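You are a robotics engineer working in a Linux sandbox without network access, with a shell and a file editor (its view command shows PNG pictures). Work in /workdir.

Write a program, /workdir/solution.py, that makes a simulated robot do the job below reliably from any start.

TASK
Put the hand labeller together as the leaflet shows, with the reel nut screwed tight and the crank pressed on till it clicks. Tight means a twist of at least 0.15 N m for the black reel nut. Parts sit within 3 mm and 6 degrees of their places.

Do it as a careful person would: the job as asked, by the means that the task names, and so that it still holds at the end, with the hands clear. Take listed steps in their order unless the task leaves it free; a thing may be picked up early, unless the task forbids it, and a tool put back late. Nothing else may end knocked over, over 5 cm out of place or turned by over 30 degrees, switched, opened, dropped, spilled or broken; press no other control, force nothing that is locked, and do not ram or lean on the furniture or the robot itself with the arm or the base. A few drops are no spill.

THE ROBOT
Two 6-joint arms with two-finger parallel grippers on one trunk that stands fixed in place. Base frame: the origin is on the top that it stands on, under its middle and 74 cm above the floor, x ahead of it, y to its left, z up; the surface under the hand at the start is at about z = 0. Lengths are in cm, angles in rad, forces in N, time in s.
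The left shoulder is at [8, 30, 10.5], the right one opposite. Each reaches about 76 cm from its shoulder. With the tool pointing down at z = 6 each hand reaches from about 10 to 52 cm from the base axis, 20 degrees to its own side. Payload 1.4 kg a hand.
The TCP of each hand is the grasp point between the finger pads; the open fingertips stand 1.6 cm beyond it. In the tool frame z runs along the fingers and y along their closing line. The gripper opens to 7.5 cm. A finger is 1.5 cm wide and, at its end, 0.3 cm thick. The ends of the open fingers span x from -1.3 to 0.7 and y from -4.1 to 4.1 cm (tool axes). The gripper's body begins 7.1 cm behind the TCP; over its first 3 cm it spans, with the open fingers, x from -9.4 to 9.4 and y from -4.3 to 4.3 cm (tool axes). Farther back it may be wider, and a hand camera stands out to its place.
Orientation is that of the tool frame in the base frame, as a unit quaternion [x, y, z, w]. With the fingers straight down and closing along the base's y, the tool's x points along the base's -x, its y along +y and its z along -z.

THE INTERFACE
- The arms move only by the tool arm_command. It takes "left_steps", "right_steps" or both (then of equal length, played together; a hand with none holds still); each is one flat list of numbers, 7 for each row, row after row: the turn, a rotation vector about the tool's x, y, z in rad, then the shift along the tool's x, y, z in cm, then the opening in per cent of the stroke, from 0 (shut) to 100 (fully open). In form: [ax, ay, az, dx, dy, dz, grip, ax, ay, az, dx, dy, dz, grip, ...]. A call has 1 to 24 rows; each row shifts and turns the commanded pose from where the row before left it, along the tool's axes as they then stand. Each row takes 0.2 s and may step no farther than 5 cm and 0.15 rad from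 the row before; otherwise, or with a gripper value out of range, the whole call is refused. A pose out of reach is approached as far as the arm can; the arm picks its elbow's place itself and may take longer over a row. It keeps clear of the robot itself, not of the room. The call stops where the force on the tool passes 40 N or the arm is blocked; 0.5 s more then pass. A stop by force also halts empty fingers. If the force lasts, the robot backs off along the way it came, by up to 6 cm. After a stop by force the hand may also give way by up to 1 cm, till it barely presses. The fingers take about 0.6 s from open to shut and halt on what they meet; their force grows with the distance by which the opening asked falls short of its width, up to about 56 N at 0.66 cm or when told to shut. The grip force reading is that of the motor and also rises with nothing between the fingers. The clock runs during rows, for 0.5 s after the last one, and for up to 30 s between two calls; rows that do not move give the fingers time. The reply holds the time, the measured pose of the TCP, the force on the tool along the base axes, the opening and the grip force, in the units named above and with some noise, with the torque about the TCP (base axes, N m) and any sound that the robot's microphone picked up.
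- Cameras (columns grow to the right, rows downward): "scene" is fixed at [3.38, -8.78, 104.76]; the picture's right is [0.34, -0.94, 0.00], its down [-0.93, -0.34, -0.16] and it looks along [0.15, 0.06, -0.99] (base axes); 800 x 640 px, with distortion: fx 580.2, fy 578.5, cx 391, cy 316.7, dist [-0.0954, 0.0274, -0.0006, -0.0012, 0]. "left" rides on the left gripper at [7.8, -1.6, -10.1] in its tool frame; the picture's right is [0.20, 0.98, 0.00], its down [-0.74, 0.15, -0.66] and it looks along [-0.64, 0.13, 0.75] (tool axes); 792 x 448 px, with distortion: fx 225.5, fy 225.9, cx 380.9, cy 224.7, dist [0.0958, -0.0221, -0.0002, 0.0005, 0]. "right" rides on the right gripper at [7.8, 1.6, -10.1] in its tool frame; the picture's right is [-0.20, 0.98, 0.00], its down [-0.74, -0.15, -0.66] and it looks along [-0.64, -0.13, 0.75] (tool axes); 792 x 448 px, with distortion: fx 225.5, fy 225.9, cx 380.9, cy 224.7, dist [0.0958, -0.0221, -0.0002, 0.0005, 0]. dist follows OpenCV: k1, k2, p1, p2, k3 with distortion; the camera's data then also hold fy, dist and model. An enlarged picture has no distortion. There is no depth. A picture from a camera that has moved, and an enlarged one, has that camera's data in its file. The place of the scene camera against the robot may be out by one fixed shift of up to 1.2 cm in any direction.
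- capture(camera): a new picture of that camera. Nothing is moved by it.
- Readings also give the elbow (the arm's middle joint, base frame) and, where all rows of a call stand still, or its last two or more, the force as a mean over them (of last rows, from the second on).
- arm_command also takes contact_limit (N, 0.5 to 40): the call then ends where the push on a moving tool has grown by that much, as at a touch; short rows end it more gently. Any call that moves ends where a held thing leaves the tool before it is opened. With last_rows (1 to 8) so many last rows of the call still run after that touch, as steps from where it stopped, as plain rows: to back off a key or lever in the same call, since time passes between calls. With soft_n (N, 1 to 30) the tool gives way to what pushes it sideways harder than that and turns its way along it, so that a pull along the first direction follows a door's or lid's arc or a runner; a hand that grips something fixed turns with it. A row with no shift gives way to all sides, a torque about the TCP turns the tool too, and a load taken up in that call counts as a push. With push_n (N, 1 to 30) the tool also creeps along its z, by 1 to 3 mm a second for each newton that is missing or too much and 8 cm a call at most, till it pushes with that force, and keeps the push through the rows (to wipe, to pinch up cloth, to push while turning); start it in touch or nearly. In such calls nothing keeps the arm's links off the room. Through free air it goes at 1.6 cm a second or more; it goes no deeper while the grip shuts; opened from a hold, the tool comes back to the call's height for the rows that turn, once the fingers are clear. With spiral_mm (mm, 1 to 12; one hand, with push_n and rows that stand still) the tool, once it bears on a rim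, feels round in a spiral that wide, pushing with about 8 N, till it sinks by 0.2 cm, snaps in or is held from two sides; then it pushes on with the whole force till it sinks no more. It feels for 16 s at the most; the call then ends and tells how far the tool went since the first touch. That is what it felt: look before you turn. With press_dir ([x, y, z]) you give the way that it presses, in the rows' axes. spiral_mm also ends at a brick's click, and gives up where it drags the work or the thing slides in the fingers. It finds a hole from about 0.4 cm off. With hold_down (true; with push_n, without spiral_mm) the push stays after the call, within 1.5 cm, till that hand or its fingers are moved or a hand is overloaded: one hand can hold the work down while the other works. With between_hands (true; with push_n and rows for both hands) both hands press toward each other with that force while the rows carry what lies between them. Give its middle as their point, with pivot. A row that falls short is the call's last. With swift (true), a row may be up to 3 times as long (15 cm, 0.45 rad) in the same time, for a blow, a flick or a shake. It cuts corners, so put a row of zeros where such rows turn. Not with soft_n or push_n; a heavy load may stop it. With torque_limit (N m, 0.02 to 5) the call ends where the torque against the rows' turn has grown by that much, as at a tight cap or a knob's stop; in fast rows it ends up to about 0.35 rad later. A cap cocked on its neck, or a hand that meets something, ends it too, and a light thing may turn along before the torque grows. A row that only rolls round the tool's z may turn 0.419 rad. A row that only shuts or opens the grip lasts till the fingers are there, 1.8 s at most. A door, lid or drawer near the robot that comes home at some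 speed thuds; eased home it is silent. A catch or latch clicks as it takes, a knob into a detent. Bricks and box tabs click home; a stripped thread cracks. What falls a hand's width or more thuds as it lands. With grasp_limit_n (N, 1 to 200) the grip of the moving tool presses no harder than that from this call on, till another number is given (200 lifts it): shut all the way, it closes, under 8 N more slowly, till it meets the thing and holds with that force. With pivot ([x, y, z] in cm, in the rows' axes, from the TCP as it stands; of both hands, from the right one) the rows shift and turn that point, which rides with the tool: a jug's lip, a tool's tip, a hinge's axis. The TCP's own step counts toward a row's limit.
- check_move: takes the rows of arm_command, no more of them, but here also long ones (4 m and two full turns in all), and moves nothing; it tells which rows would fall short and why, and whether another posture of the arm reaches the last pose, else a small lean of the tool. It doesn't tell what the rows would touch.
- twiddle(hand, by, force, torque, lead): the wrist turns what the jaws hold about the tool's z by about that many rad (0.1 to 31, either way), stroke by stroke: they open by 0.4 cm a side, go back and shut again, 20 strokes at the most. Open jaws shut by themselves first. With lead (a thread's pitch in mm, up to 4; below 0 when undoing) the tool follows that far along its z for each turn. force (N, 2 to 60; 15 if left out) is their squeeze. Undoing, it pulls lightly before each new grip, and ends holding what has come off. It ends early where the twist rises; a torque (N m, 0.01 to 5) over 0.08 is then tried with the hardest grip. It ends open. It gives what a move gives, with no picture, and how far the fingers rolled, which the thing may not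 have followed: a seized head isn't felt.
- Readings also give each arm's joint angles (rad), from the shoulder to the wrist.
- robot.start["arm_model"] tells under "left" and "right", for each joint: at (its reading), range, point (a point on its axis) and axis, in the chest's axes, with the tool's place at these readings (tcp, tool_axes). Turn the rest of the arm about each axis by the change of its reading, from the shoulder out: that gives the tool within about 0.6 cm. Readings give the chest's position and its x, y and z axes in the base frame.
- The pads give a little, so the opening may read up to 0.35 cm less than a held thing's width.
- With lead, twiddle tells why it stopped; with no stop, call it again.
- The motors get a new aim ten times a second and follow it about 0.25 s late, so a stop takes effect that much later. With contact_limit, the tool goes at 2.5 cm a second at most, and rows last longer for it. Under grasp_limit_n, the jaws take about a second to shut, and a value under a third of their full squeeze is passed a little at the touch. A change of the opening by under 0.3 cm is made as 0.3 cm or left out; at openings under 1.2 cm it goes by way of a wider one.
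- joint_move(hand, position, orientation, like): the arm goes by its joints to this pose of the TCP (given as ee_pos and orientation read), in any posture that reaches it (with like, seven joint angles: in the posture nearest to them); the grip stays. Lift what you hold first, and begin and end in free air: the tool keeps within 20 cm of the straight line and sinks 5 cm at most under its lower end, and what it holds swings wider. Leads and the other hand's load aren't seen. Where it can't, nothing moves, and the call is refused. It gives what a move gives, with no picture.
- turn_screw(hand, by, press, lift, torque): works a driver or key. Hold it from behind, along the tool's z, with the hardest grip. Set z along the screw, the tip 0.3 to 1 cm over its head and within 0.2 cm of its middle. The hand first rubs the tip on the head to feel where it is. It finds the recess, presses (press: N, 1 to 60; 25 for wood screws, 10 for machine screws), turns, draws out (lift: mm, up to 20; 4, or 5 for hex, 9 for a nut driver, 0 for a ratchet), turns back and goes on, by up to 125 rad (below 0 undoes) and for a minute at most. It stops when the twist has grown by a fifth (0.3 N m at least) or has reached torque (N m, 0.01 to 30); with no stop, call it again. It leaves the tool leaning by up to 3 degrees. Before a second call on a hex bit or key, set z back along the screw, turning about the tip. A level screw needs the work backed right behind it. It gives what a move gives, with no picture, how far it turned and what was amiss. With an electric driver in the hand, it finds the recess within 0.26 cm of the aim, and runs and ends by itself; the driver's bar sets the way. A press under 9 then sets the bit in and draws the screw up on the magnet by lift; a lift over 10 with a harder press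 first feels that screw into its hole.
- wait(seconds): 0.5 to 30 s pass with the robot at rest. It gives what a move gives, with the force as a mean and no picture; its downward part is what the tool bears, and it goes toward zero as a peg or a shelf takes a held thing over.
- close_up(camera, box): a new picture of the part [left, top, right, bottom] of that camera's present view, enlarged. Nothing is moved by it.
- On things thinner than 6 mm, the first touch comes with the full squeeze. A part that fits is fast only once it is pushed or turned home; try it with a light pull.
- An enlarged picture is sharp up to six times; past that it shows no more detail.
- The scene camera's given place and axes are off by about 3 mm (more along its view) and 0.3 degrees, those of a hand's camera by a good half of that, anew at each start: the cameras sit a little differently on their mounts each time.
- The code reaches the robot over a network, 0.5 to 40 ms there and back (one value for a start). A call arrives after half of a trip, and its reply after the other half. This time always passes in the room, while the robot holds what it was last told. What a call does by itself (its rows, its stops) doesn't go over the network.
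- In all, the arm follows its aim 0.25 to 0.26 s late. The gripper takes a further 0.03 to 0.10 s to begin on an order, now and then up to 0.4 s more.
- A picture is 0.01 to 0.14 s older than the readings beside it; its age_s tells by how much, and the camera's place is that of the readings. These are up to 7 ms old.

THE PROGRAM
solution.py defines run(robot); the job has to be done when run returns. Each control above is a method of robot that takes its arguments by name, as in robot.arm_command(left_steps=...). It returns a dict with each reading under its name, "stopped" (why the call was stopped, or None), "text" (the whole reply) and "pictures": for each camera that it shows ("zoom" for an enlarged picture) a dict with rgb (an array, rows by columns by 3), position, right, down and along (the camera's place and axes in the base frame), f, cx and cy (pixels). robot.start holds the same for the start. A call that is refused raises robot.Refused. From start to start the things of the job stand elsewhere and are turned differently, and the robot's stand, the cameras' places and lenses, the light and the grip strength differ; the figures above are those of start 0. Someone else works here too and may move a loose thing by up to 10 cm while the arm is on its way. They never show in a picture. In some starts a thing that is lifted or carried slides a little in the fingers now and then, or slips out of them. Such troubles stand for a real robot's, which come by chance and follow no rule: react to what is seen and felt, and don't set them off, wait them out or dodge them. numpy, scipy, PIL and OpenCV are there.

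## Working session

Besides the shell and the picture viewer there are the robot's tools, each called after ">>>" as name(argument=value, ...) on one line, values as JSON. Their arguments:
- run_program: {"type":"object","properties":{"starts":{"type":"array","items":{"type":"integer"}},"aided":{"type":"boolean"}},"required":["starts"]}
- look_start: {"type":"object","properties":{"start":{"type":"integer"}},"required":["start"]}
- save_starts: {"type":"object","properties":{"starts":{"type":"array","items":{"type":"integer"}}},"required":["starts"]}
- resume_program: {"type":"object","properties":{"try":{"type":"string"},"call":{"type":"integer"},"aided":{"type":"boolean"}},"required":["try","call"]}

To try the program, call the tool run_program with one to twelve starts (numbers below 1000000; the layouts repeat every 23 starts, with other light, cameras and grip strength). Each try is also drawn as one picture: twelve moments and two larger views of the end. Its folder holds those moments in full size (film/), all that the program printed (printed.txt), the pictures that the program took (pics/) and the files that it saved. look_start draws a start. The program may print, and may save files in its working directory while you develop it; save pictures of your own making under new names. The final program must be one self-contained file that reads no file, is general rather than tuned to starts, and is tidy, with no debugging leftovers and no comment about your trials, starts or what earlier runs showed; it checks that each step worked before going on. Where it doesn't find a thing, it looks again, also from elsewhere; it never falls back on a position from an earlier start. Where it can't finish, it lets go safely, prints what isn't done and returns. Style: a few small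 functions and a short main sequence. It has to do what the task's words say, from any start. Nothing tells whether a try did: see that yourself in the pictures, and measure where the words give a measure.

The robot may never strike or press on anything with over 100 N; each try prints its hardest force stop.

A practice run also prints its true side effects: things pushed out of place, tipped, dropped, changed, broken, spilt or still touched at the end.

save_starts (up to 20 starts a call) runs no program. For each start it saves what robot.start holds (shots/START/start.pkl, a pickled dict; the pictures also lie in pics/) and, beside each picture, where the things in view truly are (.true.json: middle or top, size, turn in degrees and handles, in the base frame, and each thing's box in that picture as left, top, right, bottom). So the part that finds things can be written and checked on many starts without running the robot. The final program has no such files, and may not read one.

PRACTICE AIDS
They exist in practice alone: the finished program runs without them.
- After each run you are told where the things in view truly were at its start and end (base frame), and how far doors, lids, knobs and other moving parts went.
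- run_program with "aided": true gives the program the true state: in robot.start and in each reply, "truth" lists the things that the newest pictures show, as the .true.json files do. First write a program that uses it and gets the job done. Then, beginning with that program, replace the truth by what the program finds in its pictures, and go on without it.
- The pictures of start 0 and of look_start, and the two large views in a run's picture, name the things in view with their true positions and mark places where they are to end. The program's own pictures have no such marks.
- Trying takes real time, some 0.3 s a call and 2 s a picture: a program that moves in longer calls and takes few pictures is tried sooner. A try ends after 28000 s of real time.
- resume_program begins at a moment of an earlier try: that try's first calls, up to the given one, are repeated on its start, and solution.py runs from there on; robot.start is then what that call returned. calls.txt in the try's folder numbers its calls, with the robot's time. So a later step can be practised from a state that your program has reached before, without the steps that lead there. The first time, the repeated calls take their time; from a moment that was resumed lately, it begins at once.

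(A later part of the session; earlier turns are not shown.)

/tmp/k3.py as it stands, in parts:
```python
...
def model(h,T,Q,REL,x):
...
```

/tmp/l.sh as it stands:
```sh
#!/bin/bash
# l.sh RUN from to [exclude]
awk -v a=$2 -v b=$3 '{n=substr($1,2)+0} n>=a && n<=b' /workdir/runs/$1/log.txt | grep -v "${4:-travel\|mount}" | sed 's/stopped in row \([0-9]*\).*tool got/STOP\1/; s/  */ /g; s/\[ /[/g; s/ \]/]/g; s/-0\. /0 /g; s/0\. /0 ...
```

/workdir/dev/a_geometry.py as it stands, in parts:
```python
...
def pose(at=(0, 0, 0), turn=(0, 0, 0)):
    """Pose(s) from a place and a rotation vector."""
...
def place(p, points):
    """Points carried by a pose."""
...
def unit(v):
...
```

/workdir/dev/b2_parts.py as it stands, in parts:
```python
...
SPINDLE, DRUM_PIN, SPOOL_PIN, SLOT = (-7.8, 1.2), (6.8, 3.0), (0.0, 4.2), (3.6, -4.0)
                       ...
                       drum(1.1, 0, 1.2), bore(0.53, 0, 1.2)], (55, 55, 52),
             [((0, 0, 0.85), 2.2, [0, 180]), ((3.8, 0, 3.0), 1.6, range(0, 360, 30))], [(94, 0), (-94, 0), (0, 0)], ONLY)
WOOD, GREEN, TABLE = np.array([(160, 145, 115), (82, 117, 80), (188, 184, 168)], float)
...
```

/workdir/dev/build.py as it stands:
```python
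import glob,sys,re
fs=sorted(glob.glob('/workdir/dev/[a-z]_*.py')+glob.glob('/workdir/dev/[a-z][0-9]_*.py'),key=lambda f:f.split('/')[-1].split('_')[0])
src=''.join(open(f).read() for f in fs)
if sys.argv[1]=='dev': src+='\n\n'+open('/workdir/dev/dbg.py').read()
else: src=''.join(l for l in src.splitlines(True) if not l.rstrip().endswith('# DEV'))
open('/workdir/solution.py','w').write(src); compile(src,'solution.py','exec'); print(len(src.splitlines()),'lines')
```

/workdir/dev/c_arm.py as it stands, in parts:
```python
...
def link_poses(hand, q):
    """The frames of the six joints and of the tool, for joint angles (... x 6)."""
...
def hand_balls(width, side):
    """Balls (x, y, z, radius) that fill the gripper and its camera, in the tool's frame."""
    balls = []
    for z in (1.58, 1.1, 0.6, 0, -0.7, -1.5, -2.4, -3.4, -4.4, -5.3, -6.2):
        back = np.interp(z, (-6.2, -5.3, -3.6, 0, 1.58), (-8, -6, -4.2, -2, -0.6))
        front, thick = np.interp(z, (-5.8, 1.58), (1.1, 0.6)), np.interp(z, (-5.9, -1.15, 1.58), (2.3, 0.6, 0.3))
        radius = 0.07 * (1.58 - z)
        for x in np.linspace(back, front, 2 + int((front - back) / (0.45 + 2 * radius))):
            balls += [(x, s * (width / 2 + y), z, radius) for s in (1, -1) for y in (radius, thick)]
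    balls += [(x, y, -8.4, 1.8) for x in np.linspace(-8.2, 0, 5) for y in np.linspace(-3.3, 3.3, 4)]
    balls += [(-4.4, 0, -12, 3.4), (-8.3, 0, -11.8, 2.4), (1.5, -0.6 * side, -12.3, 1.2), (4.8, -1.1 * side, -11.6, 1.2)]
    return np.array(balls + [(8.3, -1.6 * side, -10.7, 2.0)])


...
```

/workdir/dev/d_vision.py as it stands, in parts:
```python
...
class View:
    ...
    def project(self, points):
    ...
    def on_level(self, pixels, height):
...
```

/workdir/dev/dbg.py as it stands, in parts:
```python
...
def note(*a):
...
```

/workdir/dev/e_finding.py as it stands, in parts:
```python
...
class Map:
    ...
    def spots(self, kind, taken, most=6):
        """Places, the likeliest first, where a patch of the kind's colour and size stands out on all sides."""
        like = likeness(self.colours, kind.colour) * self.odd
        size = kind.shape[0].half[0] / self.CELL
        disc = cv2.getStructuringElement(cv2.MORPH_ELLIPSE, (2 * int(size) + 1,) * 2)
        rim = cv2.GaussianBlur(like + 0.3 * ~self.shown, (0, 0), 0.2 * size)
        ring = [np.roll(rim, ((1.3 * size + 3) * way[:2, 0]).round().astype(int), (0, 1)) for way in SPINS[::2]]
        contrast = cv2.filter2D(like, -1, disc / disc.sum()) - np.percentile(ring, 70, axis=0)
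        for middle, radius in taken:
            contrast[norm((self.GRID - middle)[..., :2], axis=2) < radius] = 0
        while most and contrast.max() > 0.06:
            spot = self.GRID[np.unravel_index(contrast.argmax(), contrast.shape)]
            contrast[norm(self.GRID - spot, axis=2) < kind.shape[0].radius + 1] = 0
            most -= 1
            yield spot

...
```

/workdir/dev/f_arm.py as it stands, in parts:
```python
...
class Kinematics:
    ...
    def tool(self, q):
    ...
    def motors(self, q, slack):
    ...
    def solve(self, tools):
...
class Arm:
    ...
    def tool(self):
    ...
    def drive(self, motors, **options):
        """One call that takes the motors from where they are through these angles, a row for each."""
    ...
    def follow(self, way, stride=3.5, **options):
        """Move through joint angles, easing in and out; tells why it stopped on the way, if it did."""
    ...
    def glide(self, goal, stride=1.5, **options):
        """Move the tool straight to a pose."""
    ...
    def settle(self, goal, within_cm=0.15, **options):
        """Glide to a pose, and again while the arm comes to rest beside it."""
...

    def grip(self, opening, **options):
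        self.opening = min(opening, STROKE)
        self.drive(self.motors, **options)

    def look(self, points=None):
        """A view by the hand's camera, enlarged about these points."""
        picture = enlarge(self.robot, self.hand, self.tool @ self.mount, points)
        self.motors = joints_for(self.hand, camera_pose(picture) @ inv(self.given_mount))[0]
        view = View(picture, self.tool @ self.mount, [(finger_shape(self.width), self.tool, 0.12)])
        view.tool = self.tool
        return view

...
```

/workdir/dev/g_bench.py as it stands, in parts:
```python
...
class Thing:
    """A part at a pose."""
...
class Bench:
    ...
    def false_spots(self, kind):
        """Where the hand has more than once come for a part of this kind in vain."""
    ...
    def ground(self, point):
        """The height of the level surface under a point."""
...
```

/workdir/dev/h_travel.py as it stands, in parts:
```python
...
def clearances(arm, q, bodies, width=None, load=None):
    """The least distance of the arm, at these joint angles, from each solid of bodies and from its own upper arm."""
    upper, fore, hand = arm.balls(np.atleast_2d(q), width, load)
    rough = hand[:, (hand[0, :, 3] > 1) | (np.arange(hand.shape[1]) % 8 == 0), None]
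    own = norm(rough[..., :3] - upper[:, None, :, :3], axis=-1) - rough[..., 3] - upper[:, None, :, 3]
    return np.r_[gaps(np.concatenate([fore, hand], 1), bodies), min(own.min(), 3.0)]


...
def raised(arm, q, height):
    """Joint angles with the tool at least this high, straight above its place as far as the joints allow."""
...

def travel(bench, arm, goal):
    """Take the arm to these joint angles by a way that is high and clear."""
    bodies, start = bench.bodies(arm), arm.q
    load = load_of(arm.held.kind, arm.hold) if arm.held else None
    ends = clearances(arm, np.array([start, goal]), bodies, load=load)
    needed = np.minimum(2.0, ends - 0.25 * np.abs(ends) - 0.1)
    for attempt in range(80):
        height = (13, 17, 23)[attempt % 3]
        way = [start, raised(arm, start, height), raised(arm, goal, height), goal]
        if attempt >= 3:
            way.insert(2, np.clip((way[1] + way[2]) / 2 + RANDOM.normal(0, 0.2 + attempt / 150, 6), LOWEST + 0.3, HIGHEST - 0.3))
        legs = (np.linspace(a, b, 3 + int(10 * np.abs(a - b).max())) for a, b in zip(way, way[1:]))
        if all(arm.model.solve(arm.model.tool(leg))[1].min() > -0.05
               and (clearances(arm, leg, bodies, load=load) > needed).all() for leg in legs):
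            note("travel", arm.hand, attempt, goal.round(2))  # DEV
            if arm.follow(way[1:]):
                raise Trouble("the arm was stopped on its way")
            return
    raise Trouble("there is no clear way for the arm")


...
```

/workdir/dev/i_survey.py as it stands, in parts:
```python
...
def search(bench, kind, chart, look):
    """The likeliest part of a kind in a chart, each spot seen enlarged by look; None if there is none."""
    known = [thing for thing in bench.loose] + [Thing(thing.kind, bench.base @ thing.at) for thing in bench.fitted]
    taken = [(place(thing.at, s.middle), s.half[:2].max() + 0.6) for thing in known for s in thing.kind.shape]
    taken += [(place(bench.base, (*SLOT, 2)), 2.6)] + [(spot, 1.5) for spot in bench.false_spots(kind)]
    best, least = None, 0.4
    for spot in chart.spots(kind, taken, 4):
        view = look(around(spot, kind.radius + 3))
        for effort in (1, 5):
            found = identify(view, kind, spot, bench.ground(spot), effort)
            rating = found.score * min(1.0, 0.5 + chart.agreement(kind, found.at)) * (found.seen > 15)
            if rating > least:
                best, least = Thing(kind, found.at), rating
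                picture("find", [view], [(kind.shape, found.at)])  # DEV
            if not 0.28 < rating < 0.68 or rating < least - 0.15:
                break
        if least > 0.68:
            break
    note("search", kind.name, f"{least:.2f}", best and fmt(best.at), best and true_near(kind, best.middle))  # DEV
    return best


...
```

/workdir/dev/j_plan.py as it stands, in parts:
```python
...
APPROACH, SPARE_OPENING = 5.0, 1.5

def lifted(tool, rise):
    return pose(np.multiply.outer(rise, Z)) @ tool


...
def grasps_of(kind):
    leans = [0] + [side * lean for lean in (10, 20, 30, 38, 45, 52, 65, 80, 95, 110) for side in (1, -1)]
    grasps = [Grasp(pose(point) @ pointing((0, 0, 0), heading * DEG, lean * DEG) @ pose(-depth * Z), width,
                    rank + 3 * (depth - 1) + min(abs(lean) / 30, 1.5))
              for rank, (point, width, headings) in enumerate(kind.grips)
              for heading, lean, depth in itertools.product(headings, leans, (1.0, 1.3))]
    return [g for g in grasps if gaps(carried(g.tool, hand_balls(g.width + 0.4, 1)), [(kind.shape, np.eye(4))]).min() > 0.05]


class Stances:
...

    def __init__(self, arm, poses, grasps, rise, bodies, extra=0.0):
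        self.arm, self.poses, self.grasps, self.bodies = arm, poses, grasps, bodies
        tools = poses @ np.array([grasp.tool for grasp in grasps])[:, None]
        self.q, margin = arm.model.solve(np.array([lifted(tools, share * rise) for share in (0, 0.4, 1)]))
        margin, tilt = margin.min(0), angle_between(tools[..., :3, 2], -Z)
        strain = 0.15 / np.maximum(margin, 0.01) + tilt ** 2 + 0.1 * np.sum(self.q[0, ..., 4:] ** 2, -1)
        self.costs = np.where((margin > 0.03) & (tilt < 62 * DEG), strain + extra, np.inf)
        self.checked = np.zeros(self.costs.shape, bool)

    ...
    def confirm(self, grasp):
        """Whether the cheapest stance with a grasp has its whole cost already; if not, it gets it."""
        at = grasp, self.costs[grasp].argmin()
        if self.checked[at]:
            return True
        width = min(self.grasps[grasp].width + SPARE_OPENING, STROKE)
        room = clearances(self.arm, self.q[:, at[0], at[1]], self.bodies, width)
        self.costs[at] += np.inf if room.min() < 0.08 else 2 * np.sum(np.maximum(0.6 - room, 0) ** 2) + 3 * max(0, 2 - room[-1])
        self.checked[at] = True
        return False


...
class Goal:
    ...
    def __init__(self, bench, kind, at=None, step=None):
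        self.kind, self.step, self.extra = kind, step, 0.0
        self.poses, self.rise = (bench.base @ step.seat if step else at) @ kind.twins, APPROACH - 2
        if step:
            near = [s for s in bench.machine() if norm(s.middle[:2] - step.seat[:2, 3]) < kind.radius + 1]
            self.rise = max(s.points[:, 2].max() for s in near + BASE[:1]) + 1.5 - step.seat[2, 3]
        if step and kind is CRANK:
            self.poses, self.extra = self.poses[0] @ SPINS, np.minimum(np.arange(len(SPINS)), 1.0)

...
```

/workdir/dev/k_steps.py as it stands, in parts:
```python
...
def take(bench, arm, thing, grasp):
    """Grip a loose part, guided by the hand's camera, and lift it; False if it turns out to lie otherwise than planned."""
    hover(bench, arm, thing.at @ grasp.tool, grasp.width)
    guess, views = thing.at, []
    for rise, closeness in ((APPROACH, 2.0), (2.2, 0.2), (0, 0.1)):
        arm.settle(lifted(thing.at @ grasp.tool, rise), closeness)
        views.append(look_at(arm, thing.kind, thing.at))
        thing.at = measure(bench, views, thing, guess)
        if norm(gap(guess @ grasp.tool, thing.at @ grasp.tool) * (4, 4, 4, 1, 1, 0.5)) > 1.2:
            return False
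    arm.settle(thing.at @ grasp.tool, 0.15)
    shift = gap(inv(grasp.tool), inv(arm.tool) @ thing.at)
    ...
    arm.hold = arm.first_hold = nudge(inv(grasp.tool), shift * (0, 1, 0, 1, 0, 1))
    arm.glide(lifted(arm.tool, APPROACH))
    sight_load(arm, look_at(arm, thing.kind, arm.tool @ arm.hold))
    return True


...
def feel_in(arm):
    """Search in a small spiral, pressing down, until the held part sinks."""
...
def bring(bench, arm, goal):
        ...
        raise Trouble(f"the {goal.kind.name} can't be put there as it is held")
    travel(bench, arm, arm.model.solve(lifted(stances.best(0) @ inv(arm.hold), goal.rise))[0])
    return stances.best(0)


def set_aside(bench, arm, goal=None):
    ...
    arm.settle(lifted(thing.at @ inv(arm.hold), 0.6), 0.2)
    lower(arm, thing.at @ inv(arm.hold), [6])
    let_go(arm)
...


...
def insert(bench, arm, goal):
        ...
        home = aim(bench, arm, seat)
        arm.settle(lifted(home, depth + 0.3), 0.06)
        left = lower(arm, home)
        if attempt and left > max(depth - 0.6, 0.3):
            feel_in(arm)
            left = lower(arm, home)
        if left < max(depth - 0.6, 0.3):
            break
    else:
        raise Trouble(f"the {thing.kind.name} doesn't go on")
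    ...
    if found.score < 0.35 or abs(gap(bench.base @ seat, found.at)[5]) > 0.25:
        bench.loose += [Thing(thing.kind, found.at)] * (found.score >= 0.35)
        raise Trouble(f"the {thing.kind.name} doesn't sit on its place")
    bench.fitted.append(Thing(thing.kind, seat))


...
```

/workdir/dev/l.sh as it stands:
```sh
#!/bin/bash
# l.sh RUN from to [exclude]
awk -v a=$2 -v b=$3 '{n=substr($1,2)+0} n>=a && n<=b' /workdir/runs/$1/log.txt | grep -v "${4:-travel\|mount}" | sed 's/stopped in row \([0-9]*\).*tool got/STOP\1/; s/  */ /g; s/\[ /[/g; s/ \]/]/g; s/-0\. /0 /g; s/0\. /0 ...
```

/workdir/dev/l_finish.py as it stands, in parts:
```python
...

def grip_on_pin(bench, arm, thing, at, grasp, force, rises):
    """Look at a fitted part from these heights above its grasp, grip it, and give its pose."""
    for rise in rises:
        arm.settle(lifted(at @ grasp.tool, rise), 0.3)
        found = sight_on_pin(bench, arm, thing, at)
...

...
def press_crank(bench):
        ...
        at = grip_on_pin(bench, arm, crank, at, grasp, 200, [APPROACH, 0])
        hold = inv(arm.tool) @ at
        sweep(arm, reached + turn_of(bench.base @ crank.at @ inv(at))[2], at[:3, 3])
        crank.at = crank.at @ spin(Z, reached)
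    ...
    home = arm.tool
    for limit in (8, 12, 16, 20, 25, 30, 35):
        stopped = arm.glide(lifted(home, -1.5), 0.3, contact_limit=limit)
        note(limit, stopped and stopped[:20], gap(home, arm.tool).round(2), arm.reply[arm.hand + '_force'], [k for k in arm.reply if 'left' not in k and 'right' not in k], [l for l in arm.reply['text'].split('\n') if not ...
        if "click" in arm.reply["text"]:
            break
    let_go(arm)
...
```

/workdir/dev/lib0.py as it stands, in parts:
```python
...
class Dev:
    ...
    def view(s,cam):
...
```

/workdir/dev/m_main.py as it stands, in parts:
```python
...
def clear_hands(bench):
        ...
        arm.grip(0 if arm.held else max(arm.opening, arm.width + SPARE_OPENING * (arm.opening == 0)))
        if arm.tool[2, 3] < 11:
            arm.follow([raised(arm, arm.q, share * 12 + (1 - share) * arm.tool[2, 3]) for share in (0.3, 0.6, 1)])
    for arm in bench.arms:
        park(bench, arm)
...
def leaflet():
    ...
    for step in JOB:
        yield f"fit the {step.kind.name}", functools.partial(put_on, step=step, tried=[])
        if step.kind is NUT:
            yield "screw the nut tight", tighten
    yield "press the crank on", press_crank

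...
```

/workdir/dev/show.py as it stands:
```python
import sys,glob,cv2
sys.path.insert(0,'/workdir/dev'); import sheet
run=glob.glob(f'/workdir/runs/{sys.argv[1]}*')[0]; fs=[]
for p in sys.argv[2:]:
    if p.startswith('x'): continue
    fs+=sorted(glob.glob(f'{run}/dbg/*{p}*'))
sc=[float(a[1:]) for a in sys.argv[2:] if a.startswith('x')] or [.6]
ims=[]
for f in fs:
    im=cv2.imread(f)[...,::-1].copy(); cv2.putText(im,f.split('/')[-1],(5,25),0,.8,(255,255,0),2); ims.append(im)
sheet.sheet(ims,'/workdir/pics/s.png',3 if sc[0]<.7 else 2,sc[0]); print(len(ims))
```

```bash
cd /workdir/dev; cat > /tmp/ed.py <<'E'
import sys
def sub(f,a,b,n=1):
    s=open('/workdir/dev/'+f).read()
    assert s.count(a)>=1,(f,a[:60],'missing')
    assert n!=1 or s.count(a)==1,(f,a[:60],s.count(a))
    open('/workdir/dev/'+f,'w').write(s.replace(a,b))
def func(f,name,new):
    """replace a top-level def (or method when name has leading spaces)"""
    import re
    s=open('/workdir/dev/'+f).read(); ind=len(name)-len(name.lstrip())
    m=re.search(r'^'+' '*ind+r'(def|class) '+name.strip()+r'\b',s,re.M); assert m,(f,name)
    e=re.search(r'\n+(?=^ {0,%d}\S)'%ind,s[m.end():],re.M)
    end=m.end()+e.start() if e else len(s.rstrip('\n'))
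    new=new.strip('\n')
    if new: s=s[:m.start()]+new+s[end:]
    else: s=s[:m.start()].rstrip('\n')+s[end:]
    open('/workdir/dev/'+f,'w').write(s)
E
cp /tmp/ed.py /workdir/dev/ed.py
cat > /tmp/e1.py <<'E'
exec(open('/workdir/dev/ed.py').read())
sub('c_arm.py','''    balls += [(-4.4, 0, -12, 3.4)''','''    balls += [(x, y, -6.1, 0.8) for x in (-9.2, -7.8) for y in np.linspace(-3.8, 3.8, 7)]
    balls += [(-4.4, 0, -12, 3.4)''')
sub('b2_parts.py','''[((0, 0, 0.85), 2.2, [0, 180]), ((3.8, 0, 3.0), 1.6, range(0, 360, 30))]''','''[((0, 0, 0.85), 2.2, [0, 180]), ((1.75, 0, 1.4), 5.7, [90, 270]), ((3.8, 0, 3.0), 1.6, range(0, 360, 30))]''')
sub('h_travel.py','min(own.min(), 3.0)]','min(own.min() - 1.2, 3.0)]')
sub('j_plan.py','''        self.costs[at] += np.inf if room.min() < 0.08 else 2 * np.sum(np.maximum(0.6 - room, 0) ** 2) + 3 * max(0, 2 - room[-1])''',
'''        crowding = 2 * np.sum(np.maximum(0.6 - room, 0) ** 2) + 100 * max(0, 0.08 - room.min()) + 2 * max(0, 1.5 - room[-1])
        self.costs[at] += crowding if room.min() > -0.25 else np.inf''')
sub('j_plan.py','''(10, 20, 30, 38, 45, 52, 65, 80, 95, 110)''','''(10, 20, 30, 38, 45, 52, 59, 70, 82, 94, 110)''')
sub('j_plan.py','''rank + 3 * (depth - 1)''','''rank ** 2 + 3 * (depth - 1)''')
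sub('h_travel.py','''def travel(bench''','''def rise(arm, height):
    """Take the hand straight up by this much."""
    q, start = arm.q, arm.tool[2, 3]
    arm.follow([raised(arm, q, start + share * height) for share in (0.25, 0.5, 0.75, 1)], 1.5)


def travel(bench''')
sub('k_steps.py','arm.glide(lifted(arm.tool, APPROACH))','rise(arm, APPROACH)',2)
sub('l_finish.py','arm.glide(lifted(arm.tool, APPROACH))','rise(arm, APPROACH)')
sub('m_main.py','''        if arm.tool[2, 3] < 11:
            arm.follow([raised(arm, arm.q, share * 12 + (1 - share) * arm.tool[2, 3]) for share in (0.3, 0.6, 1)])
''','''        rise(arm, 12 - arm.tool[2, 3])
''')
sub('k_steps.py','''    for rise, closeness in ((APPROACH, 2.0), (2.2, 0.2), (0, 0.1)):
        arm.settle(lifted(thing.at @ grasp.tool, rise), closeness)''','''    for height, closeness in ((APPROACH, 2.0), (2.2, 0.2), (0, 0.1)):
        arm.settle(lifted(thing.at @ grasp.tool, height), closeness)''')
sub('l_finish.py','''force, rises):''','''force, heights):''')
sub('l_finish.py','''    for rise in rises:
        arm.settle(lifted(at @ grasp.tool, rise), 0.3)''','''    for height in heights:
        arm.settle(lifted(at @ grasp.tool, height), 0.3)''')
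sub('j_plan.py','''def lifted(tool, rise):
    return pose(np.multiply.outer(rise, Z)) @ tool''','''def lifted(tool, height):
    return pose(height * Z) @ tool''')
sub('j_plan.py','grasps, rise, bodies, extra','grasps, height, bodies, extra')
sub('j_plan.py','share * rise)','share * height)')
sub('j_plan.py','self.rise','self.height',3)
sub('k_steps.py','goal.rise','goal.height')
sub('f_arm.py','''    def grip(self''','''    def press(self, force, rows=3, **options):
        """Creep straight down until the tool pushes with this force, and ease off again."""
        below = self.model.motors(self.model.solve(pose(-Z) @ self.tool)[0], self.slack)
        down = (inv(link_poses(self.hand, self.motors)[-1]) @ link_poses(self.hand, below)[-1])[:3, 3]
        return self.drive([self.motors] * rows, push_n=force, press_dir=unit(down).round(4).tolist(), **options)

    def grip(self''')
func('k_steps.py','lower','''
def lower(arm, goal, limit=8):
    """Go down to a pose for as long as that gains something; gives the height that is left."""
    before, left = np.inf, gap(goal, arm.tool)[5]
    while left > 0.1 and before - left > 0.15:
        stopped = arm.glide(lifted(goal, -0.2), 0.5, contact_limit=limit)
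        before, left = left, gap(goal, arm.tool)[5]
        note("down", limit, bool(stopped), gap(goal, arm.tool).round(2), arm.reply[arm.hand + "_force"])  # DEV
        if left > 0.1 and not stopped:
            rise(arm, left)  # the command has run ahead of the soft arm by this much
            note("eased", gap(goal, arm.tool).round(2), arm.reply[arm.hand + "_force"])  # DEV
    return left
''')
func('k_steps.py','feel_in','')
sub('k_steps.py','thing.at @ inv(arm.hold), [6])','thing.at @ inv(arm.hold), 6)')
sub('m_main.py','[8])','8)')
sub('k_steps.py','''        arm.settle(lifted(home, depth + 0.3), 0.06)
        left = lower(arm, home)
        if attempt and left > max(depth - 0.6, 0.3):
            feel_in(arm)
            left = lower(arm, home)
        if left < max(depth - 0.6, 0.3):
            break
''','''        home = pose(OFFSET * (attempt == 0)) @ home  # DEV
        arm.settle(lifted(home, depth + 0.3), 0.06)
        left = lower(arm, home)
        if left > 0.25:
            arm.press(8, spiral_mm=3)
            left = gap(home, arm.tool)[5]
            note("spiral", gap(home, arm.tool).round(2), arm.reply[arm.hand + "_force"], words(arm.reply))  # DEV
        if left < max(depth - 1.5, 0.3):
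            break
''')
sub('k_steps.py','''        bench.loose += [Thing(thing.kind, found.at)] * (found.score >= 0.35)
''','''        bench.loose += [Thing(thing.kind, found.at)] if found.score > 0.35 else []
''')
sub('l_finish.py','''    for limit in (8, 12, 16, 20, 25, 30, 35):
        stopped = arm.glide(lifted(home, -1.5), 0.3, contact_limit=limit)
        note(limit, stopped and stopped[:20], gap(home, arm.tool).round(2), arm.reply[arm.hand + '_force'], [k for k in arm.reply if 'left' not in k and 'right' not in k], [l for l in arm.reply['text'].split('\\n') if not l.startswith(('left', 'right', 'chest', 't:', 'stopped'))])  # DEV
''','''    for force in (5, 10, 15, 20, 25, 30):
        arm.press(force, 6)
        note("press", force, gap(home, arm.tool).round(2), arm.reply[arm.hand + '_force'], words(arm.reply))  # DEV
''')
sub('l_finish.py','''        hold = inv(arm.tool) @ at
''','')
sub('m_main.py','''        yield f"fit the''','''        if DO and step.kind.name.split()[-1] not in DO: continue  # DEV
        yield f"fit the''')
sub('m_main.py','''    yield "press the crank''','''    if DO and "crank" not in DO: return  # DEV
    yield "press the crank''')
# search: parallax, overlap with known things, not below the ground
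sub('i_survey.py','''    taken += [(place(bench.base, (*SLOT, 2)), 2.6)] + [(spot, 1.5) for spot in bench.false_spots(kind)]
''','''    taken += [(place(bench.base, (*SLOT, 2)), 2.6)] + [(spot, 1.5) for spot in bench.false_spots(kind)]
    spoken_for = np.array([thing.middle for thing in known] + [middle for middle, _ in taken])
''')
sub('i_survey.py','''            if rating > least:
                best, least = Thing(kind, found.at), rating
''','''            if rating > least and norm(spoken_for - place(found.at, kind.middle), axis=1).min() > 1.2:
                best, least = Thing(kind, bench.above_ground(view, kind, found.at)), rating
''')
sub('e_finding.py','''            contrast[norm((self.GRID - middle)[..., :2], axis=2) < radius] = 0''','''            contrast[norm(self.GRID - self.view.on_level(self.view.project(middle), self.LEVEL), axis=2) < radius] = 0''')
sub('g_bench.py','''    def look(self, points=None):''','''    def above_ground(self, view, kind, at):
        """A part's pose, drawn toward the camera that saw it so that it doesn't sink into what it lies on."""
        sunk = max(0, *(self.ground(point) - point[2] for point in place(at, kind.points)))
        ray = view.camera[:3, 3] - at[:3, 3]
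        return pose(ray * sunk / ray[2]) @ at

    def look(self, points=None):''')
open('/workdir/dev/dbg.py','a').write('''def words(r): return [l for l in r['text'].split('\\n') if not l.startswith(('left_','right_','t:','chest'))]
DO=[]; OFFSET=np.zeros(3)
''')
sub('build.py',"+open('/workdir/dev/dbg.py').read()","+open('/workdir/dev/dbg.py').read()+''.join(a+'\\n' for a in sys.argv[2:])")
E
python3 /tmp/e1.py && cd /workdir && time python3 dev/plan_test.py 0 1 2 3 4 5 6 7 8 9 10 11 2>&1 | sed 's/.*drum/drum/'
```

```text
drum 1.9r 0/0 | crank 6.6r 59/35
drum 1.8r 0/0 | crank 6.3r 59/35
drum 2.2r 10/10 | crank 6.1r 52/42
drum 2.2r 10/10 | crank 13.7r 94/0 HALT[ 14. -14.] 11s | crank 5.0r 59/35
drum 2.1r 10/10 | crank 6.3r 59/35
drum 2.4r 20/20 | crank 9.7r 59/35 9s
drum 2.2r 10/10 | crank 6.1r 52/42
drum 2.2r 10/10 | crank 6.0r 52/42
drum 2.2r 10/10 | crank 6.1r 52/42
drum 2.3r 10/10 | crank 1.9r 10/10
drum 2.2r 10/10 | crank 14.6r 110/16 HALT[27.  9.] 13s | crank 6.0l 59/35
drum 2.9r 30/30 | crank 6.5r 45/49
real	2m1.785s
user	1m56.986s
sys	0m0.536s
```

```bash
cd /workdir; python3 dev/build.py dev "DO=['drum','crank']" "OFFSET=np.array([0.25,0.15,0])"
```

```text
1728 lines
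```

>>> run_program(starts=[1,2], aided=true)

```text
start 1: the program ran to its end; ended at 319 s after 211 calls; force stops 0; side effects: none; picture: runs/021_start1/film.png
truly, at the start (base frame, cm): labeller base middle [32.8, -8.6, 4.3], turned -90.0 degrees; grey reel hub middle [41.8, 23.7, 2.1], turned -118.0 degrees; ampoule label roll middle [34.2, 9.9, 1.9], turned -90.0 degrees; red reel cover middle [24.0, 22.3, 1.5], turned 38.0 degrees; white guide roller middle [21.0, -11.4, 2.2], turned 112.0 degrees; white guide roller middle [15.3, 6.3, 1.4], turned 102.0 degrees; steel peel plate middle [45.8, -14.5, 2.5], turned -90.0 degrees; blue take-up spool middle [30.6, -39.5, 2.3], turned 58.0 degrees; black drive drum middle [44.4, -22.0, 2.8], turned 82.0 degrees; orange ampoule nest middle [18.2, -22.1, 1.3], turned 170.0 degrees; black reel nut middle [47.6, 0.8, 1.5], turned 7.0 degrees; crank middle [32.1, -32.6, 1.8], turned 26.0 degrees; labeller work board middle [34.8, -8.6, 1.0], turned -90.0 degrees; labeller leaflet middle [62.5, -7.0, 13.3], turned -90.0 degrees; red tape gun middle [24.9, 68.5, 2.9], turned 0.0 degrees
truly, at the end (base frame, cm): labeller base middle [32.8, -8.6, 4.3], turned -90.0 degrees; grey reel hub middle [41.8, 23.7, 2.1], turned -118.0 degrees; ampoule label roll middle [34.2, 9.9, 1.9], turned -90.0 degrees; red reel cover middle [24.0, 22.3, 1.5], turned 38.0 degrees; white guide roller middle [21.0, -11.4, 2.2], turned 112.0 degrees; white guide roller middle [15.3, 6.3, 1.4], turned 102.0 degrees; steel peel plate middle [45.8, -14.5, 2.5], turned -90.0 degrees; blue take-up spool middle [30.7, -39.5, 2.3], turned 58.0 degrees; black drive drum middle [35.9, -15.4, 4.3], turned 110.0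 degrees; orange ampoule nest middle [18.2, -22.1, 1.3], turned 170.0 degrees; black reel nut middle [47.6, 0.8, 1.5], turned 7.0 degrees; crank middle [34.4, -14.5, 7.1], turned 147.0 degrees

start 2: the program ran to its end; ended at 286 s after 202 calls; force stops 0; side effects: none; picture: runs/021_start2/film.png
truly, at the start (base frame, cm): labeller base middle [33.0, -2.0, 4.3], turned -90.0 degrees; grey reel hub middle [38.6, 25.9, 2.1], turned -172.0 degrees; ampoule label roll middle [47.0, -0.8, 1.9], turned -79.0 degrees; red reel cover middle [24.4, 20.2, 1.5], turned -164.0 degrees; white guide roller middle [20.1, 2.5, 2.2], turned -68.0 degrees; white guide roller middle [11.7, -15.9, 1.4], turned -165.0 degrees; steel peel plate middle [46.0, -8.0, 2.5], turned -90.0 degrees; blue take-up spool middle [48.6, -31.6, 2.3], turned 80.0 degrees; black drive drum middle [48.1, -16.5, 2.8], turned -91.0 degrees; orange ampoule nest middle [25.7, -23.6, 1.6], turned 125.0 degrees; black reel nut middle [49.8, 12.5, 1.5], turned 106.0 degrees; crank middle [40.5, -31.2, 1.8], turned -155.0 degrees; labeller work board middle [35.0, -2.0, 1.0], turned -90.0 degrees; labeller leaflet middle [62.5, -2.0, 13.3], turned -90.0 degrees
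truly, at the end (base frame, cm): labeller base middle [33.0, -2.0, 4.3], turned -90.0 degrees; grey reel hub middle [38.6, 25.9, 2.1], turned -172.0 degrees; ampoule label roll middle [47.0, -0.8, 1.9], turned -79.0 degrees; red reel cover middle [24.4, 20.2, 1.5], turned -164.0 degrees; white guide roller middle [20.1, 2.5, 2.2], turned -68.0 degrees; white guide roller middle [11.7, -15.9, 1.4], turned -165.0 degrees; steel peel plate middle [46.0, -8.0, 2.5], turned -90.0 degrees; blue take-up spool middle [48.6, -31.6, 2.3], turned 80.0 degrees; black drive drum middle [36.0, -8.8, 4.3], turned -97.0 degrees; orange ampoule nest middle [25.7, -23.6, 1.6], turned 125.0 degrees; black reel nut middle [49.8, 12.5, 1.5], turned 106.0 degrees; crank middle [37.8, -8.7, 7.2], turned 4.0 degrees
Trouble: the crank slipped out of the fingers
```

```bash
cd /workdir; for s in 1 2; do /tmp/l.sh 021_start$s 48 2000 'travel\|mount\|sight\|search' 330; echo; done
```

```text
[48 t66] plate 0.7 [0.15 -0.01 0.] [0.3 0.5 0.2] err[0.23 0.02 0.] tilt 0
[48 t66] plan black drum cost 2.1 right lean 10 grip 4.4 seat tilt 11
[50 t77] measure black drum flat 0.83 free 0.83 seen 159 [44.47 -22.14 0.78] free-flat [0 0 0 0 0 -0.] err[0.07 -0.15 -0.02] tilt 0
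[53 t80] measure black drum flat 0.81 free 0.81 seen 171 [44.43 -21.99 0.78] free-flat [0 0 0 0 0 0.] err[0.03 0 -0.02] tilt 0
[59 t85] measure black drum flat 0.78 free 0.78 seen 169 [44.45 -22.06 0.81] free-flat [0 0 0 0 0 0.] err[0.05 -0.07 0.01] tilt 0
[60 t88] gripped 3.85 16.4 [0 0 0 -0.04 -0.01 -0.12]
[62 t89] load plain 0.11 free 0.30 seen 131 w 3.74 plain [-0.01 0 0 0 -0.02 -0.] free [-0.01 0.02 0 0.05 0.02 0.33] err[0.02 0.05 -0.09] tilt 0
[65 t92] load plain 0.27 free 0.30 seen 118 w 3.74 plain [0 0 0 0 0.01 -0.] free [-0.02 -0.02 0 -0.17 0.05 0.18] err[0.15 -0.11 -0.] tilt 0
[68 t94] load plain 0.26 free 0.30 seen 122 w 3.74 plain [0 0 0 0 0 -0.] free [-0.03 -0.01 0.01 -0.18 0.06 0.19] err[0.06 -0.05 -0.01] tilt 1
[73 t99] down 8 True [0 0 0 -0.07 -0.01 2.69] [-2.7, -1.7, -0.9]
[74 t100] down 8 True [0 0 0 -0.1 -0.05 2.65] [-1.9, -0.8, -1.0]
[75 t117] spiral [0.01 0.01 0 -0.05 -0.16 2.59] [1.2, 1.8, 10.1] ["right joints allow a turn about the tool's z of: [2.269, -2.094]", 'the right tool went since the first touch: [0.04, -0.01, -0.01]']
[80 t120] load plain 0.28 free 0.27 seen 119 w 3.74 plain [0 0 0 -0.01 0 -0.] free [-0.02 -0.01 0 -0.13 0.05 0.14] err[0.03 0.11 0.01] tilt 1
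[88 t128] down 8 True [0 0 0 0.04 -0.05 2.36] [-0.6, 0.1, -1.0]
[89 t130] down 8 False [0 0 0 -0.01 0.06 -0.04] [2.3, 0.0, 4.5]
[92 t132] on pin black drum 0.78 [0 0 0 -0.03 0.04 0.08] err[0.01 0.03 0.08] tilt 0
[92 t132] plan crank cost 14.7 right lean 94 grip 5.7 HALT [13.75 -14. 1.18] [0 131.6 122.8] tilt 1
[94 t150] measure crank flat 0.73 free 0.73 seen 145 [29.75 -31.56 1.86] free-flat [-0.01 0.01 0 0 0.01 0.02] err[0.09 0.02 -0.11] tilt 94
[97 t152] measure crank flat 0.71 free 0.71 seen 155 [29.73 -31.56 1.88] free-flat [0 0.01 0 0 0.01 0.02] err[0.08 0.02 -0.1] tilt 94
[100 t155] measure crank flat 0.72 free 0.73 seen 156 [29.75 -31.55 1.92] free-flat [0 0 0 0 0.01 0.02] err[0.09 0.02 -0.06] tilt 94
[102 t158] gripped 5.63 21.1 [0 0 0 0.11 0.05 -0.]
[104 t160] load plain 0.74 free 0.75 seen 131 w 5.63 plain [0 0 0.01 -0.03 0.02 -0.03] free [0 0 0.01 -0.02 0.03 -0.06] err[0.04 0.1 0.02] tilt 94
[107 t168] load plain 0.72 free 0.73 seen 129 w 5.63 plain [0 0 0.01 -0.03 0.02 -0.03] free [0 0 0.01 -0.03 0.02 -0.03] err[0.19 0.02 0.08] tilt 94
[109 t171] down 6 True [0 0 0 -0.07 -0.12 0.03] [-0.7, 1.1, 2.7]
[111 t174] plan crank cost 6.3 left lean 52 grip 5.7 seat tilt 42
[116 t187] measure crank flat 0.51 free 0.61 seen 88 [13.66 -14.23 1.26] free-flat [0.02 -0.01 0.01 0.01 0.04 0.02] err[0.02 -0.02 0.11] tilt 94
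[118 t189] measure crank flat 0.51 free 0.56 seen 91 [13.66 -14.26 1.25] free-flat [0.02 -0.01 0.01 0 0.04 0.01] err[0.03 -0.05 0.08] tilt 94
[125 t194] measure crank flat 0.49 free 0.52 seen 89 [13.65 -14.32 1.28] free-flat [0.01 -0.01 0 0.01 0.02 -0.] err[0.02 -0.11 0.11] tilt 94
[126 t197] gripped 5.65 21.7 [-0.01 0 0 -0.02 0.03 -0.04]
[128 t199] load plain 0.46 free 0.68 seen 75 w 5.65 plain [0 0 -0.01 -0.03 0 -0.02] free [-0.01 0.03 0.01 -0.04 -0.02 -0.08] err[-0.05 0.1 0.19] tilt 94
[131 t204] load plain 0.53 free 0.53 seen 93 w 5.65 plain [0 0 0.01 -0.03 -0.01 -0.01] free [0 -0.01 0.01 -0.04 -0.02 -0.01] err[-0.1 -0.06 0.28] tilt 2
[134 t206] load plain 0.54 free 0.54 seen 94 w 5.65 plain [0 0 0.01 -0.03 -0.01 -0.01] free [0 -0.01 0.01 -0.03 -0.02 -0.02] err[-0.13 -0.09 0.17] tilt 2
[142 t214] down 8 True [0.01 -0.05 -0.01 0.14 0.14 1.13] [-0.2, 2.6, -0.4]
[143 t215] down 8 True [0 -0.04 0 0.09 0.1 1.15] [-0.6, 3.9, -0.6]
[144 t233] spiral [0 -0.15 -0.03 0.13 0.05 0.61] [-2.2, -3.3, 11.4] ["left joints allow a turn about the tool's z of: [0.524, -0.873]", 'the left tool went since the first touch: [-0.01, -0.02, -0.13]']
[153 t240] load plain 0.42 free 0.57 seen 90 w 5.65 plain [0 0 0 0 -0.01 -0.02] free [0.01 -0.07 -0.01 -0.06 -0.01 -0.11] err[-0.09 -0.07 0.13] tilt 4
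[161 t248] down 8 True [0 0 0 -0.01 0 0.18] [-0.1, 3.7, -0.6]
[162 t249] down 8 False [0 0 0 0.02 0.04 0.03] [-0.6, 1.0, 1.8]
[165 t252] on pin crank 0.64 [0 0 -0.01 0.02 -0.04 0.08] err[-0.03 -0.05 0.08] tilt 0
[165 t252] turn crank right 0.0 0.48 [-0.17 0 1.83] [179.3 0 15.7]
[169 t264] on pin crank 0.57 [0 0 -0.02 0.11 0.06 -0.] err[0.08 0.04 0.] tilt 0
[171 t266] on pin crank 0.59 [0.01 -0.01 0.01 0.04 0.03 -0.03] err[0.08 0.06 -0.03] tilt 0
[178 t274] turn crank right 0.0 0.24 [0 0 1.85] [0 180 0.]
[181 t281] on pin crank 0.62 [-0.01 0 0 0.09 -0.01 0.03] err[0.01 0 0.02] tilt 0
[183 t283] on pin crank 0.58 [-0.01 0.01 0 0.02 -0.06 -0.04] err[0.05 -0.06 -0.] tilt 0
[188 t289] turn crank right 0.0 0.0 [0 0 1.85] [0 180 0.]
[190 t290] on pin crank 0.63 [-0.01 0 0 0.07 0.04 0.04] err[0.02 0.02 0.03] tilt 0
[192 t292] on pin crank 0.62 [-0.02 0 0 -0.01 -0.04 -0.01] err[0 -0.01 0.01] tilt 0
[197 t297] press 5 [0 0 0 0 0 -0.05] [-0.1, 0.6, 5.1] ["right joints allow a turn about the tool's z of: [4.189, 0.0]"]
[198 t299] press 10 [0 0 0 0.03 -0.03 -0.08] [-0.3, 1.1, 8.8] ["right joints allow a turn about the tool's z of: [4.189, 0.0]"]
[199 t301] press 15 [0 -0.01 0 0.01 -0.05 -0.16] [0.2, 0.5, 15.5] ["right joints allow a turn about the tool's z of: [4.189, 0.0]"]
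[200 t303] press 20 [0 -0.01 0 -0.02 -0.15 -0.31] [-3.1, 1.4, 20.0] ["right joints allow a turn about the tool's z of: [4.189, 0.0]", 'heard: snap']
[201 t304] press 25 [0 -0.01 0 -0.08 -0.19 -0.51] [-3.4, 2.4, 24.0] ["right joints allow a turn about the tool's z of: [4.189, 0.0]"]
[202 t306] press 30 [-0.01 -0.01 0 -0.21 -0.32 -0.87] [-4.1, 2.3, 31.1] ["right joints allow a turn about the tool's z of: [4.189, 0.0]"]
[205 t309] on pin crank 0.67 [0 0.02 0.01 -0.04 -0.04 -0.22] err[-0.05 0 -0.08] tilt 0

[55 t65] plate 0.67 [0.13 -0.02 -0.] [-0.1 -0.3 -0.2] err[0 -0.04 -0.] tilt 0
[55 t65] plan black drum cost 2.4 right lean 20 grip 1.0 seat tilt 21
[57 t85] measure black drum flat 0.80 free 0.80 seen 143 [48.03 -16.52 0.9] free-flat [0 0 0 0 0 0.01] err[-0.07 -0.03 0.1] tilt 0
[59 t87] measure black drum flat 0.79 free 0.79 seen 161 [48. -16.39 0.87] free-flat [0 0 0 0 0 0.] err[-0.1 0.1 0.07] tilt 0
[62 t90] measure black drum flat 0.77 free 0.77 seen 153 [48.03 -16.41 0.88] free-flat [0 0 0 0 0 0.] err[-0.07 0.08 0.08] tilt 0
[63 t92] gripped 0.87 33.5 [0 0 0 -0.03 -0.01 -0.02]
[65 t94] load plain 0.78 free 0.79 seen 135 w 0.87 plain [0 0 0 0.1 0 0.03] free [0 0 0 0.1 0 0.02] err[-0.12 0.06 0.05] tilt 0
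[68 t96] load plain 0.76 free 0.77 seen 108 w 0.87 plain [0 0 0 0.11 0 0.03] free [0 0 0 0.11 0 0.02] err[0.02 -0.11 0.16] tilt 1
[71 t98] load plain 0.77 free 0.78 seen 108 w 0.87 plain [0 0 0 0.11 0 0.03] free [0 0 0 0.11 0 0.02] err[-0.1 -0.04 0.03] tilt 0
[73 t101] down 8 True [0.01 -0.01 0 0.05 0.08 2.64] [-3.6, -1.8, -1.5]
[74 t102] down 8 True [0.01 -0.01 0 0.03 0.02 2.62] [-4.3, -3.1, -0.2]
[75 t120] spiral [0.04 -0.04 -0.02 0.06 -0.13 2.5] [2.0, 2.3, 8.4] ["right joints allow a turn about the tool's z of: [2.094, -2.094]", 'the right tool went since the first touch: [0.08, -0.04, -0.03]']
[80 t122] load plain 0.28 free 0.78 seen 113 w 0.87 plain [0 0.01 0 0.08 0.03 0.02] free [0 0.09 0 0.39 0.01 -0.11] err[-0.03 -0.05 0.01] tilt 5
[88 t131] down 8 False [0 0 0 -0.02 0 -0.05] [-1.0, -0.7, -0.3]
[91 t134] on pin black drum 0.80 [0 0 0 -0.13 0.12 0.04] err[-0.16 0.08 0.04] tilt 0
[91 t134] plan crank cost 6.6 right lean 52 grip 5.7 seat tilt 46
[93 t139] measure crank flat 0.54 free 0.45 seen 89 [42.95 -32.16 1.92] free-flat [-0.04 -0.01 0.06 0.12 -0.05 -0.14] err[0.06 0.19 -0.03] tilt 94
[95 t140] measure crank flat 0.57 free 0.40 seen 89 [42.97 -32.17 1.89] free-flat [-0.07 -0.01 0.09 0.14 -0.05 -0.14] err[0.07 0.16 -0.07] tilt 94
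[99 t144] measure crank flat 0.54 free 0.53 seen 92 [43. -32.2 1.88] free-flat [-0.03 -0.03 0.03 0 0.07 0.07] err[0.1 0.12 -0.07] tilt 94
[100 t146] gripped 5.66 22.0 [0 0 0 0.05 0.05 -0.04]
[102 t148] load plain 0.56 free 0.68 seen 81 w 5.66 plain [0 -0.01 0.01 0.04 -0.01 0.02] free [0 0.02 0.01 0.13 0 0.07] err[0.05 0.12 0.01] tilt 94
[103 t152] TROUBLE the crank slipped out of the fingers
[110 t160] base [32.91 -2. 1.14] [0.6 -0.4 -90.] 0.62
[115 t160] plan crank cost 7.0 right lean 52 grip 5.7 seat tilt 42
[117 t169] measure crank flat 0.65 free 0.71 seen 92 [40.25 -18.6 1.94] free-flat [-0.02 -0.01 -0.02 0.05 0.04 -0.05] err[-0.08 -0.17 -0.03] tilt 94
[120 t171] measure crank flat 0.56 free 0.56 seen 88 [40.24 -18.55 1.97] free-flat [-0.03 -0.01 -0.01 0.05 0.09 -0.07] err[-0.09 -0.12 -0.01] tilt 94
[123 t174] measure crank flat 0.50 free 0.55 seen 88 [40.29 -18.56 1.92] free-flat [-0.02 -0.01 -0.01 0.06 0.05 -0.03] err[-0.04 -0.12 -0.05] tilt 94
[125 t177] gripped 5.63 20.9 [0 0 0 -0.1 0.09 -0.01]
[127 t179] load plain 0.46 free 0.69 seen 76 w 5.63 plain [0 0 0 0.09 0.03 0.1] free [0.01 0.01 0 0.22 -0.01 0.05] err[-0.12 -0.02 -0.02] tilt 94
[131 t186] load plain 0.62 free 0.60 seen 87 w 5.63 plain [0 -0.01 0 -0.03 0.01 -0.02] free [0.01 -0.01 0 -0.11 -0.02 0.1] err[0.11 -0.08 -0.] tilt 1
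[134 t188] load plain 0.65 free 0.65 seen 87 w 5.63 plain [-0.01 -0.01 0 -0.04 0.01 -0.01] free [-0.01 -0.02 0 -0.06 0.02 0.01] err[0.14 -0.05 0.06] tilt 1
[141 t195] down 8 True [0.02 0.01 -0.01 -0.13 0.16 1.21] [-1.6, -0.5, -0.5]
[142 t197] down 8 True [0.03 0.02 -0.01 -0.1 0.24 1.2] [1.1, -1.2, 0.3]
[143 t211] spiral [0.14 0.06 -0.05 -0.13 -0.16 0.42] [3.1, -0.7, -0.8] ["right joints allow a turn about the tool's z of: [0.524, -3.665]", 'the right tool went since the first touch: [-0.13, -0.27, -0.77]', 'stopped in row 3 (right hand): it sank and bears again, or is held from two sides; the commanded pose is now the measured
[148 t214] load plain 0.34 free 0.73 seen 86 w 5.66 plain [0 0 0 -0.01 0.02 -0.02] free [0.01 -0.19 0.02 -0.2 -0.03 -0.22] err[0.17 -0.17 -0.06] tilt 10
[151 t218] down 8 False [0.02 0.02 -0.01 0.09 0.08 0.23] [-1.7, 0.2, 1.3]
[152 t219] eased [0.01 0.01 -0.01 0.09 0.06 0.16] [-0.7, -0.6, -0.2]
[153 t220] down 8 False [0.01 0 0 0.05 0.02 0.02] [-1.6, 0.7, 1.6]
[156 t223] on pin crank 0.73 [0 -0.01 -0.01 -0.05 0.06 0.07] err[0.08 -0.08 0.08] tilt 0
[156 t223] turn crank left 0.0 0.0 [-0.5 0 1.72] [173.9 0 46.6]
[162 t238] on pin crank 0.56 [0 -0.05 0.01 -0.09 0.05 -0.01] err[-0.06 -0.07 0.08] tilt 0
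[164 t240] on pin crank 0.65 [0 -0.03 0 -0.04 0.07 -0.19] err[-0.05 -0.01 -0.15] tilt 0
[169 t245] turn crank left 0.0 0.0 [-0.5 0 1.72] [173.9 0 46.6]
[171 t246] on pin crank 0.59 [0 -0.05 -0.05 -0.1 0.01 -0.16] err[-0.04 -0.1 -0.08] tilt 0
[173 t248] on pin crank 0.73 [-0.01 0 0 -0.06 0.12 0.16] err[-0.01 0.03 0.01] tilt 0
[180 t256] turn crank left 0.0 0.0 [-0.5 0 1.72] [173.9 0 46.6]
[182 t257] on pin crank 0.59 [0 -0.05 0 -0.12 0.01 -0.15] err[-0.09 -0.13 -0.06] tilt 0
[184 t259] on pin crank 0.60 [0 -0.02 0 -0.03 0.05 -0.04] err[-0.05 -0.08 -0.16] tilt 0
[188 t263] press 5 [0.01 -0.01 0 0.09 0.07 -0.09] [-0.2, -1.4, 5.1] ["left joints allow a turn about the tool's z of: [0.175, -3.84]"]
[189 t265] press 10 [0.01 -0.03 0 0.13 0.15 -0.22] [-3.6, -3.1, 10.2] ["left joints allow a turn about the tool's z of: [0.175, -3.84]"]
[190 t267] press 15 [0.02 -0.05 0 0.13 0.17 -0.4] [-6.9, -1.3, 15.5] ["left joints allow a turn about the tool's z of: [0.175, -3.84]"]
[191 t268] press 20 [0.03 -0.07 0 0.12 0.22 -0.54] [-10.4, -0.3, 20.1] ["left joints allow a turn about the tool's z of: [0.175, -3.84]"]
[192 t270] press 25 [0.04 -0.1 0 0.17 0.3 -0.68] [-14.5, -0.3, 24.8] ["left joints allow a turn about the tool's z of: [0.175, -3.84]"]
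[193 t272] press 30 [0.05 -0.12 0.01 0.13 0.47 -1.36] [-18.0, 1.5, 30.1] ["left joints allow a turn about the tool's z of: [0.175, -3.84]"]
[196 t275] on pin crank 0.59 [0 -0.03 -0.18 -0.08 0.05 -0.16] err[-0.05 -0.07 -0.11] tilt 1
```

```bash
cd /workdir; grep -h -o "^[0-9]* arm_command\|'heard: [^']*'" runs/021_start2/raw.txt | grep -B1 heard; echo; grep -h -o "^[0-9]* arm_command\|'heard: [^']*'" runs/021_start1/raw.txt | grep -B1 heard; echo; cat runs/0[01]*/raw.txt | grep -o "'heard: [^']*'" | sort | uniq -c; sed -n '103p;141p' runs/021_start2/raw.txt | cut -c1-900; python3 dev/show.py 021_start2 0099_meas 0134_load 0196_pin x.55
```

```text
200 arm_command
'heard: snap'

103 arm_command {'right_steps': (18, [-0.1, 1.62, 0.17, 18.53, 3.42, -3.12], 0)} -> [37.02, -19.64, 7.81] F[-0.5, 0.7, -1.5] T[0.02, -0.04, -0.05] w2.9 g0.0 stopped in row 10 (right hand): the held thing left the tool; the commanded pose is now the measured one ["right joints allow a turn about the tool's z of: [0.698, -3.491]", 'stopped in row 10 (right hand): the held thing left the tool; the commanded pose is now the measured one']
141 arm_command {'right_steps': (6, [0.0, -0.0, 0.0, -1.31, 0.01, 0.98], 0), 'contact_limit': 8} -> [38.44, -9.18, 8.54] F[-1.6, -0.5, -0.5] T[0.08, 0.05, 0.0] w5.63 g19.9 stopped in row 6 (right hand): the force on the tool changed by as much as was asked; the commanded pose now lies on the row's line, as far along as the tool got ["right joints allow a turn about the tool's z of: [0.524, -3.665]", "stopped in row 6 (right hand): the force on the tool changed by as much as was asked; the commanded pose now lies on the row's line, as far along as the tool got"]
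3
```

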